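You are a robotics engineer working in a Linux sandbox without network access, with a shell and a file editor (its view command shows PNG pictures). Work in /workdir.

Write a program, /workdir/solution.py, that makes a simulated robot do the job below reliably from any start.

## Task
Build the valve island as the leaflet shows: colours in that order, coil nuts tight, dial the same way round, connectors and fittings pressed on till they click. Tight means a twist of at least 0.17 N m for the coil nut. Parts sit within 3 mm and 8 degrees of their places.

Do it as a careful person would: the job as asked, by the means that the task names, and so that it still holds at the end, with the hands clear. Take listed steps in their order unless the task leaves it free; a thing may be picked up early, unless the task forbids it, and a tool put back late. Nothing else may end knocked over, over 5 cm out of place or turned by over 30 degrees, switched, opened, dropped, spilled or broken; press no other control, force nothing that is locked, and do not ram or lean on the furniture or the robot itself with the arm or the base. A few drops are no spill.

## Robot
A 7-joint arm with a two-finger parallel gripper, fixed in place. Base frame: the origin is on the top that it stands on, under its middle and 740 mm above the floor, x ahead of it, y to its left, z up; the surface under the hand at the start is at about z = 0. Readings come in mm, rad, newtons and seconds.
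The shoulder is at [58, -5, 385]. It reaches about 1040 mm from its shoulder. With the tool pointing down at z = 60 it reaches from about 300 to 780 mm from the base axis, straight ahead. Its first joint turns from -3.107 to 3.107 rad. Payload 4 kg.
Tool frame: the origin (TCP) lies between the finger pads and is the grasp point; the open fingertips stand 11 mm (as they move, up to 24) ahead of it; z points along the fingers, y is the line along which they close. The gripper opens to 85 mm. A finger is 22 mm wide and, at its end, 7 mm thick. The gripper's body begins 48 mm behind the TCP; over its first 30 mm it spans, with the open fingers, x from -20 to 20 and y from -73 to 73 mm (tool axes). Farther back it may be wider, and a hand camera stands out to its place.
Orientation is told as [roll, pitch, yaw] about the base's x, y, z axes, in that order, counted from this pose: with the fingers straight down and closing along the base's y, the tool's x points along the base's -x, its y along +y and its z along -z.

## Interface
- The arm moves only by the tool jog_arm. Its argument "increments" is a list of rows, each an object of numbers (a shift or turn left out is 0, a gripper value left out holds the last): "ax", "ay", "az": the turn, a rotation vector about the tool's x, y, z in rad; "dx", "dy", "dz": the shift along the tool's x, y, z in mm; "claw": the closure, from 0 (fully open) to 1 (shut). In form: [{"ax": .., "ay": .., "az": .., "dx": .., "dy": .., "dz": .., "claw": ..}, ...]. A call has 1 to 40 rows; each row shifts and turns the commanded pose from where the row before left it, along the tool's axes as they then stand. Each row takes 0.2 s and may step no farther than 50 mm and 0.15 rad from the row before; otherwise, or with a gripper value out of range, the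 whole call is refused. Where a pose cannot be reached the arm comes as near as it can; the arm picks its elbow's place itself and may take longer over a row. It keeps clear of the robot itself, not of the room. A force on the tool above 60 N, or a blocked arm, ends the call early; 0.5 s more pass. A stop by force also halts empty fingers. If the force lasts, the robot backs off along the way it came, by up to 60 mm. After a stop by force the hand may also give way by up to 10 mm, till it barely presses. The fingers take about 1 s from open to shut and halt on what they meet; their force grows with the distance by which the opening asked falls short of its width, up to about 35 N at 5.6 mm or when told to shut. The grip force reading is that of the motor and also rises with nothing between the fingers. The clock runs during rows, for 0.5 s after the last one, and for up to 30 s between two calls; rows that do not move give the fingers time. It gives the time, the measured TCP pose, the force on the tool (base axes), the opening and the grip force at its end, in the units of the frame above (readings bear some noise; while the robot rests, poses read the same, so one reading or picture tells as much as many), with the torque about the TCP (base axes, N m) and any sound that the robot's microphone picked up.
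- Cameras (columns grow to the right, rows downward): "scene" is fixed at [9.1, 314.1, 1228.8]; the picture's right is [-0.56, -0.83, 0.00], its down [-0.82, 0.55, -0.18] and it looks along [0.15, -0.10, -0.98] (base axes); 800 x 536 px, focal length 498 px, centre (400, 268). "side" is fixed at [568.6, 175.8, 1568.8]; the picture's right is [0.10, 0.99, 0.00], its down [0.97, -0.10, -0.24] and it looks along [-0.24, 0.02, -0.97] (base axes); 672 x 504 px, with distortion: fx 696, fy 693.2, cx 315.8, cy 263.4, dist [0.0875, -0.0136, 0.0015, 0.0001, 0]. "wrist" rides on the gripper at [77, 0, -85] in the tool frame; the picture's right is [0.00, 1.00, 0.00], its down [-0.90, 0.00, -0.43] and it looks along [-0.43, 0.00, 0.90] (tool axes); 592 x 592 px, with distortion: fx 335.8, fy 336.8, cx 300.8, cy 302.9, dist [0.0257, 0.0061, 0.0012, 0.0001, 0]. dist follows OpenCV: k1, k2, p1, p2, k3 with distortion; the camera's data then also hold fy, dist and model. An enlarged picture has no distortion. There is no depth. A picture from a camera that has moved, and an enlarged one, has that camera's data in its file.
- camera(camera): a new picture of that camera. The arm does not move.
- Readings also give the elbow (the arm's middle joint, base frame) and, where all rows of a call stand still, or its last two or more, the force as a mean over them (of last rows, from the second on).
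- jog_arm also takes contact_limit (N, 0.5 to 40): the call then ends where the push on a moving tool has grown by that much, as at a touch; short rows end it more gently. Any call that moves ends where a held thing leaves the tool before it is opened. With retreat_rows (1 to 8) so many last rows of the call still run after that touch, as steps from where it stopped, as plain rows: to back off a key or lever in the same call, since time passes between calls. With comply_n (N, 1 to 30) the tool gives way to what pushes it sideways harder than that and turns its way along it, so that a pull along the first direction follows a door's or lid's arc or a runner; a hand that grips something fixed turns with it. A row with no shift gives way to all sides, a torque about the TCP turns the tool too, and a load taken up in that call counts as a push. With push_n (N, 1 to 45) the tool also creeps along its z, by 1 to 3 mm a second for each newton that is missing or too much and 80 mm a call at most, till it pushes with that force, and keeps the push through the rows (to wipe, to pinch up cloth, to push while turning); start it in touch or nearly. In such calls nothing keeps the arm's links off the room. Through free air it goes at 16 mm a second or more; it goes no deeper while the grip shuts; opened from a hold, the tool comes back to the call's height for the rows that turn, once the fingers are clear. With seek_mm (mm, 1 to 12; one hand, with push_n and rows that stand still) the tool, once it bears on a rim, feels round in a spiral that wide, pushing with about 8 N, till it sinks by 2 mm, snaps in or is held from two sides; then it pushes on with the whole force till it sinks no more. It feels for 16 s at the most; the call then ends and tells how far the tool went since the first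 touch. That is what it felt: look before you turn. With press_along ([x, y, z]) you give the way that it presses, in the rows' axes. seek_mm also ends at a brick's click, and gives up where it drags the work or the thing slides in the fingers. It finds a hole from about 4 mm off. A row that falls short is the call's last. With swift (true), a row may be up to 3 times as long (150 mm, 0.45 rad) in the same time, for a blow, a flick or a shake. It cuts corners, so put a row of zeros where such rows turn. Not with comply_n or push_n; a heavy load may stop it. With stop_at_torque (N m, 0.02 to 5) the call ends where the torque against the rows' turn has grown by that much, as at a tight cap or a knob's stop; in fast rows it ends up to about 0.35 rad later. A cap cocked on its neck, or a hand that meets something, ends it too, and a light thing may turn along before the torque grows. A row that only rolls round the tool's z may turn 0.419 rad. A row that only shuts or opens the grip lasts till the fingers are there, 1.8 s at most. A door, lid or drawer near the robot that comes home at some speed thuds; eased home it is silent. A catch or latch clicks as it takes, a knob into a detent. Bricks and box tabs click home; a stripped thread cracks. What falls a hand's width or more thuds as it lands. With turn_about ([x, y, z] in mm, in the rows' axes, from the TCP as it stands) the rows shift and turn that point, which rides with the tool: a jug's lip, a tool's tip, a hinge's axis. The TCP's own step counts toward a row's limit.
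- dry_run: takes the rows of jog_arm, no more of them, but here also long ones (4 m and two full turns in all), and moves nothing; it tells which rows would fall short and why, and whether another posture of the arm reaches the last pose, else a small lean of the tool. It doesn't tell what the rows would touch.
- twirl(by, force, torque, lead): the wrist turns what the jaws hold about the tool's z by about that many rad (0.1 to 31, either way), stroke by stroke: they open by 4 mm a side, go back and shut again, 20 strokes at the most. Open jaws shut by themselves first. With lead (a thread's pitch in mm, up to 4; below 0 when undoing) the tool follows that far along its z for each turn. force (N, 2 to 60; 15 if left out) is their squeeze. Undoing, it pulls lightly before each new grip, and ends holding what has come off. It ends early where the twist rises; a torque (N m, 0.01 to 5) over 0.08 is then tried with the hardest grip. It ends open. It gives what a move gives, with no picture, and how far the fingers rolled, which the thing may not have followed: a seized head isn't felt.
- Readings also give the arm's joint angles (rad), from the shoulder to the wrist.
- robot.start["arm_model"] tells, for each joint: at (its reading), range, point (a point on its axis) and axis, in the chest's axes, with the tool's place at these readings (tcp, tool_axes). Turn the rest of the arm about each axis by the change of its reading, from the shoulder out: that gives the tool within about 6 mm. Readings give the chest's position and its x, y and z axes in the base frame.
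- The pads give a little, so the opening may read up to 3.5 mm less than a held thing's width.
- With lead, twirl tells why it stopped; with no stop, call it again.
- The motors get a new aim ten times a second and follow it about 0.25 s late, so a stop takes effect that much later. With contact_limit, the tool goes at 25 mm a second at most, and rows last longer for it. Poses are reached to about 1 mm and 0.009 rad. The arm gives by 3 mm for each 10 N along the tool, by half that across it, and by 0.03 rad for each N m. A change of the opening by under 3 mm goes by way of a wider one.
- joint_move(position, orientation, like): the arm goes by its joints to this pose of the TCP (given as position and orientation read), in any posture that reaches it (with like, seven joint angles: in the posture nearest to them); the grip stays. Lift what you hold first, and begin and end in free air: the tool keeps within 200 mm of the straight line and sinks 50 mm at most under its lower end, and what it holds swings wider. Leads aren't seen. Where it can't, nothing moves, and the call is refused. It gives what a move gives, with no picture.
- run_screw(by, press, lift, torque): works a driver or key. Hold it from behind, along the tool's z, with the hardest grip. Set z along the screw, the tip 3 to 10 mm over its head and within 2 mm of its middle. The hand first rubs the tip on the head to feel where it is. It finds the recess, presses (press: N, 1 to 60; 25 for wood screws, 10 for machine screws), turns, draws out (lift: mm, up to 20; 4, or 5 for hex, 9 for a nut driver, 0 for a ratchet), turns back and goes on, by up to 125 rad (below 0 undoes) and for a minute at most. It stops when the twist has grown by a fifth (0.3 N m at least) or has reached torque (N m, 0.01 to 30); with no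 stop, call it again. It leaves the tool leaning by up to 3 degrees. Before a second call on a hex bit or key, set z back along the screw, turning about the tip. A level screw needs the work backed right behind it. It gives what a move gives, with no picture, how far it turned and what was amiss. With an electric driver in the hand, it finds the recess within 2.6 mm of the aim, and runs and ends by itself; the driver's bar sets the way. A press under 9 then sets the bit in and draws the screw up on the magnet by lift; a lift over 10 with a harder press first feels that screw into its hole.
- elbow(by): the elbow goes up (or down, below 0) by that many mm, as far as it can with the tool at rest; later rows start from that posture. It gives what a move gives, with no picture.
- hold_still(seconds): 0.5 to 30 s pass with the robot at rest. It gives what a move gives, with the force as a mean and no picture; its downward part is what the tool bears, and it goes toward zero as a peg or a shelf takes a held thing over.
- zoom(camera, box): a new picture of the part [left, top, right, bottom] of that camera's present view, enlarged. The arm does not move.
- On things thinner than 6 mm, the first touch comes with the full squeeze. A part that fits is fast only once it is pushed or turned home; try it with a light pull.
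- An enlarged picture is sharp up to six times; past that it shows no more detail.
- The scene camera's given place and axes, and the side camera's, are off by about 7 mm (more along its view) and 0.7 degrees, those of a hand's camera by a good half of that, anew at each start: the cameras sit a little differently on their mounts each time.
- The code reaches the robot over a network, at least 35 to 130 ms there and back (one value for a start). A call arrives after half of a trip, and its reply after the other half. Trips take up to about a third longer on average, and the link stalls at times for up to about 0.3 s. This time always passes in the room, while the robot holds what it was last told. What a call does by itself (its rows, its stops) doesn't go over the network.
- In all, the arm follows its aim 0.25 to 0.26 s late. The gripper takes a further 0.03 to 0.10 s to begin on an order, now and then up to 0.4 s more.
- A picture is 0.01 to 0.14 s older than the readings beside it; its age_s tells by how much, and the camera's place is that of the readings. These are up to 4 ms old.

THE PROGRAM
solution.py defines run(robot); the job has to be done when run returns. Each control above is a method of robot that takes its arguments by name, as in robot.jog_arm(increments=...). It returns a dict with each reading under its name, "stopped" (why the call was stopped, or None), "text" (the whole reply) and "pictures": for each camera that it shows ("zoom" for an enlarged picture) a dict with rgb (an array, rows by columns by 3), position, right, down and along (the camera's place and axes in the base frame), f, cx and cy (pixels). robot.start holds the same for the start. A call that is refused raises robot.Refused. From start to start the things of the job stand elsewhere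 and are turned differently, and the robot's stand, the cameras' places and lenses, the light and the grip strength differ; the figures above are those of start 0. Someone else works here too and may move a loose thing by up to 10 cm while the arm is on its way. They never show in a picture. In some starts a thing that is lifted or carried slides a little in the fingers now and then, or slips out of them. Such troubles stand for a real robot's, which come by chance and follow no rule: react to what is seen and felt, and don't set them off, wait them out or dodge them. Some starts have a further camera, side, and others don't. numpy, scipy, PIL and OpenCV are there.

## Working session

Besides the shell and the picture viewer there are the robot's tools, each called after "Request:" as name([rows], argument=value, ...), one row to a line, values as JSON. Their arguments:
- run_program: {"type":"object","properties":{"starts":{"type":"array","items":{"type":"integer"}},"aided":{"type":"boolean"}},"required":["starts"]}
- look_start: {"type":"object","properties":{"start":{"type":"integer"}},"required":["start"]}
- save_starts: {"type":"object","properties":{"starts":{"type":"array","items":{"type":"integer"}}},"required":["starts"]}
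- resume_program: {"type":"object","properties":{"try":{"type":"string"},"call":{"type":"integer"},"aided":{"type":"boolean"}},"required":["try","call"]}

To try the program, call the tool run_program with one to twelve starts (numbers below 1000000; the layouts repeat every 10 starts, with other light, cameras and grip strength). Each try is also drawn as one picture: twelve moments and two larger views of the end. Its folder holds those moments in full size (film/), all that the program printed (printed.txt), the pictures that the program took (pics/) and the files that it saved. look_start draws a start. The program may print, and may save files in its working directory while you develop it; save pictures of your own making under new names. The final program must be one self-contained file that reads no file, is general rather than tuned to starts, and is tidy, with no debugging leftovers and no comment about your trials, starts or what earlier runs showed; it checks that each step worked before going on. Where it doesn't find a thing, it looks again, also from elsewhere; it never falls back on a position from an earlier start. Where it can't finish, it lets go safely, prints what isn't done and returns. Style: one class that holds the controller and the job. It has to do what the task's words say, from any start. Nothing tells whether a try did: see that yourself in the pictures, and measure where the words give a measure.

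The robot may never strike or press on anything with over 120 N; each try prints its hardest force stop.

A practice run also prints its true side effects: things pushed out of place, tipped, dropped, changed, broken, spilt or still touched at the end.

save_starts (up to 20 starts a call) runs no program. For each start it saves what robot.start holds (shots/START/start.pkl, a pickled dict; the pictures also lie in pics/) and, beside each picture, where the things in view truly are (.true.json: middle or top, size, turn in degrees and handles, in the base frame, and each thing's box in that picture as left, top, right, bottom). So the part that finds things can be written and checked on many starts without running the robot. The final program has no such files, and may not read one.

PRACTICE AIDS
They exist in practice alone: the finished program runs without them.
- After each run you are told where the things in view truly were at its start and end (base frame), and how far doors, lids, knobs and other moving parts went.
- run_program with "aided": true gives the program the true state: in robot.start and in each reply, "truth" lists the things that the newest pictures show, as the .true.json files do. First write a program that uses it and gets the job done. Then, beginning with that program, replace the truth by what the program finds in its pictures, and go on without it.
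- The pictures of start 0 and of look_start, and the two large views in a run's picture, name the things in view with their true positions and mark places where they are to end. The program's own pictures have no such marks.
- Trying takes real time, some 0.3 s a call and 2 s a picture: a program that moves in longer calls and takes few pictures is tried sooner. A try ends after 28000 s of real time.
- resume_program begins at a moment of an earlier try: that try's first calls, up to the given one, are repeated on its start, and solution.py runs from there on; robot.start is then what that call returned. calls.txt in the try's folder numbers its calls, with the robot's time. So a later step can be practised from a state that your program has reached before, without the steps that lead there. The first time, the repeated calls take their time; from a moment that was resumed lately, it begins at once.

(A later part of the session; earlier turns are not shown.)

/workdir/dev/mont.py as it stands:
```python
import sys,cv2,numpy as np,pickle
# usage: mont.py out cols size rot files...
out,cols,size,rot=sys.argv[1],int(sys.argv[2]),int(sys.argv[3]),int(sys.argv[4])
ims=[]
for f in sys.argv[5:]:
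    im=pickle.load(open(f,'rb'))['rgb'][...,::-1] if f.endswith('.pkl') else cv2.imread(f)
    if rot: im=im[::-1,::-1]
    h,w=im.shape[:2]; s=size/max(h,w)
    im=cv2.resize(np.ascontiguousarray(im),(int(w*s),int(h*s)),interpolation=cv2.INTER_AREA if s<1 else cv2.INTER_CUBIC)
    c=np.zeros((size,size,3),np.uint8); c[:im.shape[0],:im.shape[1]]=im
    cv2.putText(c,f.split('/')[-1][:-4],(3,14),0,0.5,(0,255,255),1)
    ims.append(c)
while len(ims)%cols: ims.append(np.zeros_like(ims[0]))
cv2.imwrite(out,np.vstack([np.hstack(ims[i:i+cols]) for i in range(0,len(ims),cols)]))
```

View /tmp/m.png

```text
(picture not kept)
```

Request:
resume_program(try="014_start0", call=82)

```text
start 0: the program ran to its end; ended at 482 s after 126 calls; force stops 0; side effects: none; picture: runs/015_start0/film.png
truly, at the start (base frame, mm): valve body middle [174.0, 583.0, 12.0], turned 109.0 degrees; solenoid coil middle [76.0, 306.0, 15.0], turned -141.0 degrees; valve body middle [519.0, 460.0, 12.0], turned -158.0 degrees; solenoid coil middle [365.0, 431.0, 15.0], turned -114.0 degrees; valve body middle [306.0, 654.0, 12.0], turned 171.0 degrees; solenoid coil middle [218.0, 440.0, 15.0], turned -40.0 degrees; valve body middle [373.0, 524.0, 12.0], turned -28.0 degrees; solenoid coil middle [424.0, 684.0, 15.0], turned 15.0 degrees; coil nut middle [379.0, -239.0, 7.0], turned 104.0 degrees; coil connector middle [178.0, 146.0, 13.0], turned -12.0 degrees; coil nut middle [489.0, -114.0, 7.0], turned -155.0 degrees; coil connector middle [68.0, -192.0, 13.0], turned 30.0 degrees; coil nut middle [222.0, -257.0, 7.0], turned 163.0 degrees; coil connector middle [407.0, -49.0, 13.0], turned -68.0 degrees; coil nut middle [322.0, -290.0, 7.0], turned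 68.0 degrees; coil connector middle [157.0, -175.0, 13.0], turned 78.0 degrees
truly, at the end (base frame, mm): valve body middle [287.0, 310.0, 50.0], turned -90.0 degrees; solenoid coil middle [76.0, 306.0, 15.0], turned -141.0 degrees; valve body middle [519.0, 460.0, 12.0], turned -158.0 degrees; solenoid coil middle [365.0, 431.0, 15.0], turned -114.0 degrees; valve body middle [306.0, 654.0, 12.0], turned 171.0 degrees; solenoid coil middle [287.0, 310.0, 77.0], turned -90.0 degrees; valve body middle [373.0, 524.0, 12.0], turned -28.0 degrees; solenoid coil middle [424.0, 684.0, 15.0], turned 15.0 degrees; coil nut middle [302.0, 310.0, 99.0], turned 118.0 degrees; coil connector middle [178.0, 146.0, 13.0], turned -12.0 degrees; coil nut middle [489.0, -114.0, 7.0], turned -155.0 degrees; coil connector middle [68.0, -192.0, 13.0], turned 30.0 degrees; coil nut middle [222.0, -257.0, 7.0], turned 163.0 degrees; coil connector middle [265.0, 310.0, 89.0], turned -90.0 degrees; coil nut middle [322.0, -290.0, 7.0], turned 68.0 degrees; coil connector middle [157.0, -175.0, 13.0], turned 78.0 degrees
```

```bash
cd /workdir; grep -v "hold_still\|joint_move" runs/015_start0/log.txt | sed 's/ q \[[^]]*\]//; s/\] \[[^]]*\] F/] F/' | cut -c1-260
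```

```text
   2 twirl 0 {'by': 20, 'force': 15, 'torque': 0.25, 'lead': 1.25} t 301.3 [302.0, 310.0, 118.3] F [-0.4, -0.4, 0.0] T [0.01, 0.02, 0.01] gap 35.2 0.0  the twist at the wrist rose to the torque asked for fingers rolled: 6.51 | strokes: 5
time: 301.3
position: [302.0, 310.0, 118.3]
orientation: [-0.004, 0.009, 2.854]
force: [-0.4, -0.4, 0.0]
mean force: [0.12, -0.18, -0.14]
ft_torque: [0.01, 0.02, 0.01]
finger_gap: 35.2
grasp_force: 0.0
joint angles: [1.033, 0.674, 0.173, 2.051, -0.246, 0.429, -0.96]
elbow: [199.6, 223.0, 714.6]
chest position: [0.1, 0.1, 384.9]
chest axes: [[1.0, 0.0, 0.0], [0.0, 1.0, 0.0], [0.0, 0.0, 1.0]]
fingers rolled: 6.51
strokes: 5
stopped: the twist at the wrist rose to the torque asked for
   3 jog_arm 1  t 302.8 [302.0, 310.0, 118.3] F [0.2, -0.3, 0.3] T [0.01, 0.02, 0.01] gap 32.2 0.0   
   4 jog_arm 4  t 304.1 [301.6, 309.2, 169.6] F [0.3, -0.5, 0.1] T [-0.01, 0.05, 0.0] gap 32.2 0.1   
nut seated [-0.   -0.   -0.59  0.    0.    0.  ] 0.7569714591446735
conn located [410.3  -47.66   0.     0.     0.    22.13] 0.7857466273086633 0.23766088485717773
plan [404.15 -50.16  30.08   3.1  -15.84  21.99] [262.38 310.15 106.37   0.   -16.04   0.02] 0.5635957717895508
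   12 jog_arm 1  t 313.7 [345.9, -49.6, 150.7] F [-0.8, -0.1, -0.5] T [0.01, -0.03, -0.01] gap 35.0 0.0   
hover [-0.37 -0.1   0.    0.    0.    0.54] 0.823849434222539
   17 jog_arm 2  t 325.3 [395.5, -54.8, 63.8] F [0.3, -0.7, -0.4] T [0.0, -0.04, -0.02] gap 35.0 0.0   
   18 jog_arm 8 {'contact_limit': 6} t 327.5 [404.4, -50.7, 29.4] F [-0.5, -0.6, 0.7] T [0.01, 0.02, 0.04] gap 35.0 0.0   
   19 jog_arm 1  t 328.7 [404.2, -50.7, 29.4] F [-1.5, 0.3, 0.9] T [0.02, -0.01, 0.01] gap 21.9 34.7   
   20 jog_arm 6  t 330.4 [387.6, -57.2, 87.9] F [-0.6, -0.3, -0.1] T [-0.01, 0.0, 0.01] gap 21.9 35.0   
in hand [ 0.53 -0.49  0.15  0.03 -0.09  0.06] 0.8563962753020495
in hand [ 0.6  -0.55  0.21 -0.02 -0.32  0.09] 0.8523675664225756
goal [262.1  310.3  105.55  -0.15 -15.84  -0.09]
   28 jog_arm 5  t 350.9 [262.0, 310.3, 117.2] F [0.5, 0.3, 0.0] T [0.01, -0.02, -0.03] gap 21.9 34.6   
   29 jog_arm 7 {'contact_limit': 4} t 352.5 [261.7, 310.0, 111.2] F [0.1, 0.3, 0.3] T [0.03, -0.01, -0.01] gap 21.9 34.7  stopped in row 5: the force on the tool changed by as much as was aske 
height 5.653796738794469
   30 jog_arm 1  t 353.2 [261.7, 310.1, 111.2] F [-0.1, -1.3, 3.2] T [-0.02, 0.0, 0.01] gap 21.9 35.0   
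height 5.653796738794469
   31 jog_arm 1  t 354.0 [261.7, 310.1, 111.2] F [-2.0, -2.0, 6.0] T [-0.08, 0.0, -0.02] gap 21.9 35.2   
height 5.653796738794469
   32 jog_arm 1  t 354.8 [261.6, 309.8, 110.1] F [-0.2, -0.6, 7.5] T [-0.03, -0.03, 0.04] gap 21.9 34.6   
height 4.5537967387944605
   33 jog_arm 1  t 355.5 [261.6, 309.8, 109.7] F [-1.4, -1.6, 9.3] T [-0.05, -0.03, -0.01] gap 21.9 35.0   
height 4.153796738794469
   34 jog_arm 1  t 356.3 [261.7, 310.1, 109.0] F [-1.5, -2.1, 10.9] T [-0.09, -0.05, -0.01] gap 21.9 34.4   
height 3.453796738794466
   35 jog_arm 1  t 357.0 [261.6, 310.1, 106.7] F [0.5, -2.3, 9.3] T [-0.05, -0.07, 0.0] gap 21.9 34.7   
height 1.153796738794469
   36 jog_arm 1  t 357.8 [261.7, 310.1, 105.4] F [-1.1, -1.7, 9.5] T [-0.1, -0.04, -0.03] gap 21.9 34.6   heard: snap
height -0.14620326120552818
   37 jog_arm 1  t 358.6 [261.7, 310.1, 105.4] F [-3.3, -1.8, 12.1] T [-0.04, -0.03, -0.03] gap 21.9 34.9   
height -0.14620326120552818
   38 jog_arm 1  t 359.3 [261.7, 310.1, 105.3] F [-1.1, -3.7, 16.5] T [-0.1, -0.06, 0.01] gap 21.9 34.3   
height -0.2462032612055367
   39 jog_arm 1  t 360.1 [261.7, 310.1, 105.3] F [-1.3, -4.4, 20.2] T [-0.1, -0.05, -0.02] gap 21.9 34.6   
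height -0.2462032612055367
   40 jog_arm 1  t 360.8 [261.6, 310.1, 105.3] F [-2.4, -3.7, 22.6] T [-0.09, -0.06, -0.04] gap 21.9 34.5   
height -0.2462032612055367
   41 jog_arm 1  t 361.6 [261.6, 310.1, 105.3] F [-2.5, -3.9, 25.3] T [-0.09, -0.07, -0.01] gap 21.9 35.4   
height -0.2462032612055367
   42 jog_arm 1  t 362.4 [261.6, 310.2, 105.2] F [-2.3, -4.3, 28.1] T [-0.12, -0.04, -0.05] gap 21.9 35.0   
   43 jog_arm 16 {'contact_limit': 8} t 366.3 [262.1, 310.0, 105.6] F [-0.8, -0.1, -0.5] T [0.04, 0.01, -0.06] gap 21.9 34.5  stopped in row 16: the force on the tool changed by as much as was ask 
   44 jog_arm 1  t 367.1 [261.8, 310.0, 105.5] F [-3.8, 0.0, -0.1] T [0.02, 0.11, 0.0] gap 21.9 34.8   
   45 jog_arm 1  t 368.0 [263.0, 310.5, 105.3] F [0.1, 0.2, -0.2] T [0.0, 0.0, -0.01] gap 30.3 0.0   
   46 jog_arm 4  t 369.4 [262.3, 310.8, 154.8] F [-1.5, -0.6, -0.6] T [-0.02, -0.01, -0.04] gap 30.3 0.0   
conn seated [-0.01 -0.04 -0.61  0.    0.    1.33] 0.7361546244635765
sil located [ 504.21 -303.98    0.      0.      0.      0.  ] 0.7496996549824245 0.016159772872924805
plan [ 505.88 -304.94   31.05    6.     -1.61  149.9 ] [ 265.78   93.11   72.94   -6.     -1.61 -149.87] 0.5542552471160889
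   56 jog_arm 1  t 388.0 [481.7, -281.7, 137.0] F [0.4, 0.4, -0.8] T [-0.04, -0.02, 0.0] gap 32.3 0.0   
hover [-0.37 -0.28  0.    0.    0.    0.  ] 0.8502433300707748
   60 jog_arm 2  t 393.6 [507.5, -307.1, 65.6] F [0.3, 0.3, -0.2] T [0.0, 0.0, -0.02] gap 32.3 0.1   
   61 jog_arm 8 {'contact_limit': 6} t 395.8 [504.5, -304.9, 31.0] F [-0.7, 0.6, -1.0] T [0.02, 0.03, -0.01] gap 32.3 0.1   
   62 jog_arm 1  t 396.9 [504.5, -304.8, 30.9] F [0.2, -0.6, 0.5] T [0.0, 0.02, 0.01] gap 0.0 24.7   
   63 jog_arm 6  t 398.7 [508.6, -306.5, 91.3] F [0.1, 0.2, -0.1] T [0.04, 0.01, 0.0] gap 0.0 25.5   
in hand [ 0.15 -0.09 -0.01 -0.02 -0.03  0.  ] 0.13380960568312572
in hand [-0.29 -0.05 -0.73  3.33  5.74 -0.07] 0.16003065007957173
goal [ 264.78   92.37   72.8    -6.05   -1.61 -150.01]
   69 jog_arm 4  t 410.4 [264.6, 92.7, 86.3] F [0.2, -0.3, -0.2] T [0.01, 0.0, 0.0] gap 0.0 24.5   
   70 jog_arm 8 {'contact_limit': 4} t 412.5 [264.9, 92.5, 76.1] F [0.2, -0.2, 0.2] T [-0.05, 0.01, 0.03] gap 0.0 24.9  stopped in row 8: the force on the tool changed by as much as was aske 
height 3.2983961201890395
   71 jog_arm 1  t 413.3 [264.8, 92.4, 76.1] F [0.2, -0.6, 6.3] T [0.03, 0.0, 0.0] gap 0.0 25.1   
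height 3.2983961201890395
   72 jog_arm 1  t 414.0 [264.8, 92.4, 76.1] F [0.4, -1.0, 8.4] T [-0.01, 0.04, 0.0] gap 0.0 24.2   
height 3.2983961201890395
   73 jog_arm 1  t 414.8 [264.8, 92.4, 76.1] F [-0.4, -0.8, 11.4] T [0.03, -0.03, 0.02] gap 0.0 24.8   
height 3.2983961201890395
   74 jog_arm 1  t 415.5 [264.8, 92.4, 76.1] F [-1.1, -0.6, 18.3] T [-0.02, -0.04, -0.03] gap 0.0 24.3   
height 3.2983961201890395
   75 jog_arm 1  t 416.3 [264.8, 92.4, 76.1] F [-0.7, -1.4, 20.5] T [0.0, -0.02, -0.02] gap 0.0 25.0   
height 3.2983961201890395
   76 jog_arm 1  t 417.1 [264.8, 92.4, 76.1] F [-1.3, -0.9, 23.9] T [0.0, -0.03, -0.01] gap 0.0 24.4   
height 3.2983961201890395
   77 jog_arm 1  t 417.8 [264.7, 92.4, 76.1] F [-0.9, 0.9, 29.4] T [0.01, 0.0, 0.03] gap 0.0 24.6   
height 3.2983961201890395
   78 jog_arm 1  t 418.6 [264.6, 92.4, 76.0] F [0.5, -1.3, 32.7] T [-0.02, -0.05, 0.02] gap 0.0 25.1   
   79 jog_arm 11 {'contact_limit': 8} t 421.3 [264.5, 92.3, 76.2] F [1.4, -1.7, 10.7] T [-0.28, -0.24, 0.02] gap 0.0 25.6   
   80 jog_arm 3  t 422.5 [264.4, 92.6, 75.9] F [0.2, 1.0, 9.1] T [0.03, -0.06, 0.02] gap 0.0 24.7   
   81 jog_arm 1  t 424.1 [264.5, 92.7, 75.9] F [0.2, 0.0, -1.4] T [-0.01, 0.01, -0.03] gap 26.8 0.0   
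   82 jog_arm 4  t 425.6 [263.9, 91.3, 123.5] F [0.0, 0.6, 0.7] T [-0.01, 0.01, -0.03] gap 26.8 0.1   
sil seated [-0.    0.01 -2.89  0.    0.    0.  ] 0.2599590715727943
cap located [ 357.92 -133.51    0.      0.      0.      0.  ] 0.9611280425633157 0.014333963394165039
plan [ 361.23 -135.42   31.69   11.99   -3.21  149.58] [ 265.83   33.14   73.58  -13.19   -1.74 -164.49] 0.06717038154602051
   91 jog_arm 1  t 438.0 [357.6, -103.0, 136.9] F [0.4, -0.9, 0.2] T [-0.01, -0.01, 0.01] gap 35.9 0.0   
hover [-0.03 -0.07  0.    0.    0.    0.  ] 0.8240987077877358
   97 jog_arm 2  t 448.4 [367.0, -138.0, 67.1] F [0.5, 0.0, 0.3] T [0.0, 0.02, 0.01] gap 35.9 0.0   
   98 jog_arm 7 {'contact_limit': 6} t 450.3 [361.0, -135.0, 31.3] F [0.0, 0.5, 0.6] T [0.01, -0.01, 0.0] gap 35.9 0.1   
   99 jog_arm 1  t 451.7 [360.9, -134.9, 31.4] F [-0.8, -0.3, 0.3] T [0.0, -0.02, -0.01] gap 22.7 34.6   
   100 jog_arm 5  t 453.4 [368.9, -139.6, 91.6] F [-0.8, 0.2, -0.3] T [0.01, 0.01, 0.01] gap 22.7 34.4   
in hand [ 0.07  0.53  0.07 -0.4  -0.83 -0.  ] 0.8017780507708434
in hand [-0.2   0.75 -0.62 -0.88 -1.9  -0.  ] 0.8784443708313819
goal [ 266.01   33.09   73.16  -14.85   -2.03 -164.57]
   106 jog_arm 4  t 460.4 [266.5, 33.0, 86.1] F [0.6, 0.6, -0.7] T [0.0, -0.01, -0.01] gap 22.7 34.7   
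   107 jog_arm 8 {'contact_limit': 4} t 462.7 [265.8, 32.6, 74.9] F [0.6, -0.4, 0.8] T [0.02, -0.02, -0.01] gap 22.7 34.6  stopped in row 8: the force on the tool changed by as much as was aske 
height 1.7404451773503098
   108 jog_arm 1  t 463.5 [266.0, 33.3, 74.5] F [0.0, -0.2, 3.1] T [0.0, -0.01, -0.01] gap 22.7 34.6   
height 1.340445177350304
   109 jog_arm 1  t 464.2 [265.9, 33.2, 74.4] F [-0.3, -1.0, 5.8] T [0.0, 0.05, -0.01] gap 22.7 35.6   
height 1.2404451773503098
   110 jog_arm 1  t 465.0 [265.4, 33.0, 73.6] F [-0.5, 0.1, 9.8] T [-0.13, -0.07, 0.0] gap 22.7 34.5   heard: snap
height 0.4404451773502984
   111 jog_arm 1  t 465.8 [265.4, 33.0, 73.6] F [-0.8, -1.8, 12.0] T [-0.06, -0.01, -0.02] gap 22.7 35.0   
height 0.4404451773502984
   112 jog_arm 1  t 466.5 [265.4, 33.0, 73.6] F [-0.3, -1.8, 18.0] T [-0.05, 0.03, -0.02] gap 22.7 35.1   
height 0.4404451773502984
   113 jog_arm 1  t 467.3 [265.4, 33.0, 73.6] F [0.3, -3.0, 20.7] T [-0.06, 0.1, 0.03] gap 22.7 34.8   
height 0.4404451773502984
   114 jog_arm 1  t 468.0 [265.4, 33.1, 73.4] F [-0.1, -2.5, 26.6] T [-0.09, 0.08, 0.02] gap 22.7 35.0   
height 0.2404451773503098
   115 jog_arm 1  t 468.8 [265.4, 32.9, 71.7] F [-0.9, -3.0, 25.9] T [-0.05, 0.13, -0.04] gap 22.7 35.1   
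height -1.459554822649693
   116 jog_arm 1  t 469.6 [265.6, 32.9, 70.5] F [-0.5, -2.6, 26.2] T [-0.07, 0.08, -0.01] gap 22.3 34.5   
height -2.659554822649696
   117 jog_arm 1  t 470.3 [265.6, 32.7, 68.2] F [-0.5, 0.0, 27.0] T [-0.05, 0.13, 0.01] gap 22.3 34.6   
height -4.959554822649693
   118 jog_arm 1  t 471.1 [265.4, 32.9, 67.0] F [-0.3, -0.7, 26.0] T [-0.02, 0.06, -0.01] gap 22.3 34.3   
height -6.159554822649696
   119 jog_arm 1  t 471.8 [265.5, 32.9, 65.5] F [0.4, 0.1, 27.3] T [-0.07, 0.09, -0.02] gap 22.3 34.2   
height -7.659554822649696
   120 jog_arm 1  t 472.6 [265.6, 32.9, 64.6] F [0.3, 0.4, 25.8] T [-0.05, 0.08, -0.03] gap 22.3 34.6   
   121 jog_arm 20 {'contact_limit': 8} t 475.9 [265.6, 33.0, 64.6] F [-1.7, -3.0, -0.1] T [-0.03, -0.02, 0.01] gap 22.3 34.5  stopped in row 13: the force on the tool changed by as much as was ask 
   122 jog_arm 9  t 478.2 [265.9, 33.4, 72.6] F [0.0, -0.7, 0.3] T [-0.01, 0.03, 0.02] gap 22.3 35.2   heard: pop
   123 jog_arm 1  t 479.2 [266.6, 33.7, 72.5] F [0.0, -0.1, -0.1] T [-0.02, 0.01, -0.04] gap 30.6 0.0   
   124 jog_arm 4  t 480.5 [267.0, 33.6, 123.2] F [0.3, 0.8, 0.1] T [0.02, 0.01, -0.01] gap 30.6 0.1   
cap seated [-0.01  0.01  1.84  0.    0.    0.  ] 0.8448904459750054
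real seconds 208 cpu 4
```

```bash
cd /workdir
ls runs/015_start0/film; cat runs/015_start0/printed.txt | head; python3 dev/mont.py /tmp/m.png 4 450 0 runs/015_start0/{conn,sil,cap}[bcd].jpg runs/015_start0/film/*1[01]*.png 2>&1 | tail -1
```

```text
00_0s.png
01_20s.png
02_38s.png
03_57s.png
04_76s.png
05_93s.png
06_106s.png
07_183s.png
08_322s.png
09_382s.png
10_426s.png
11_482s.png
```

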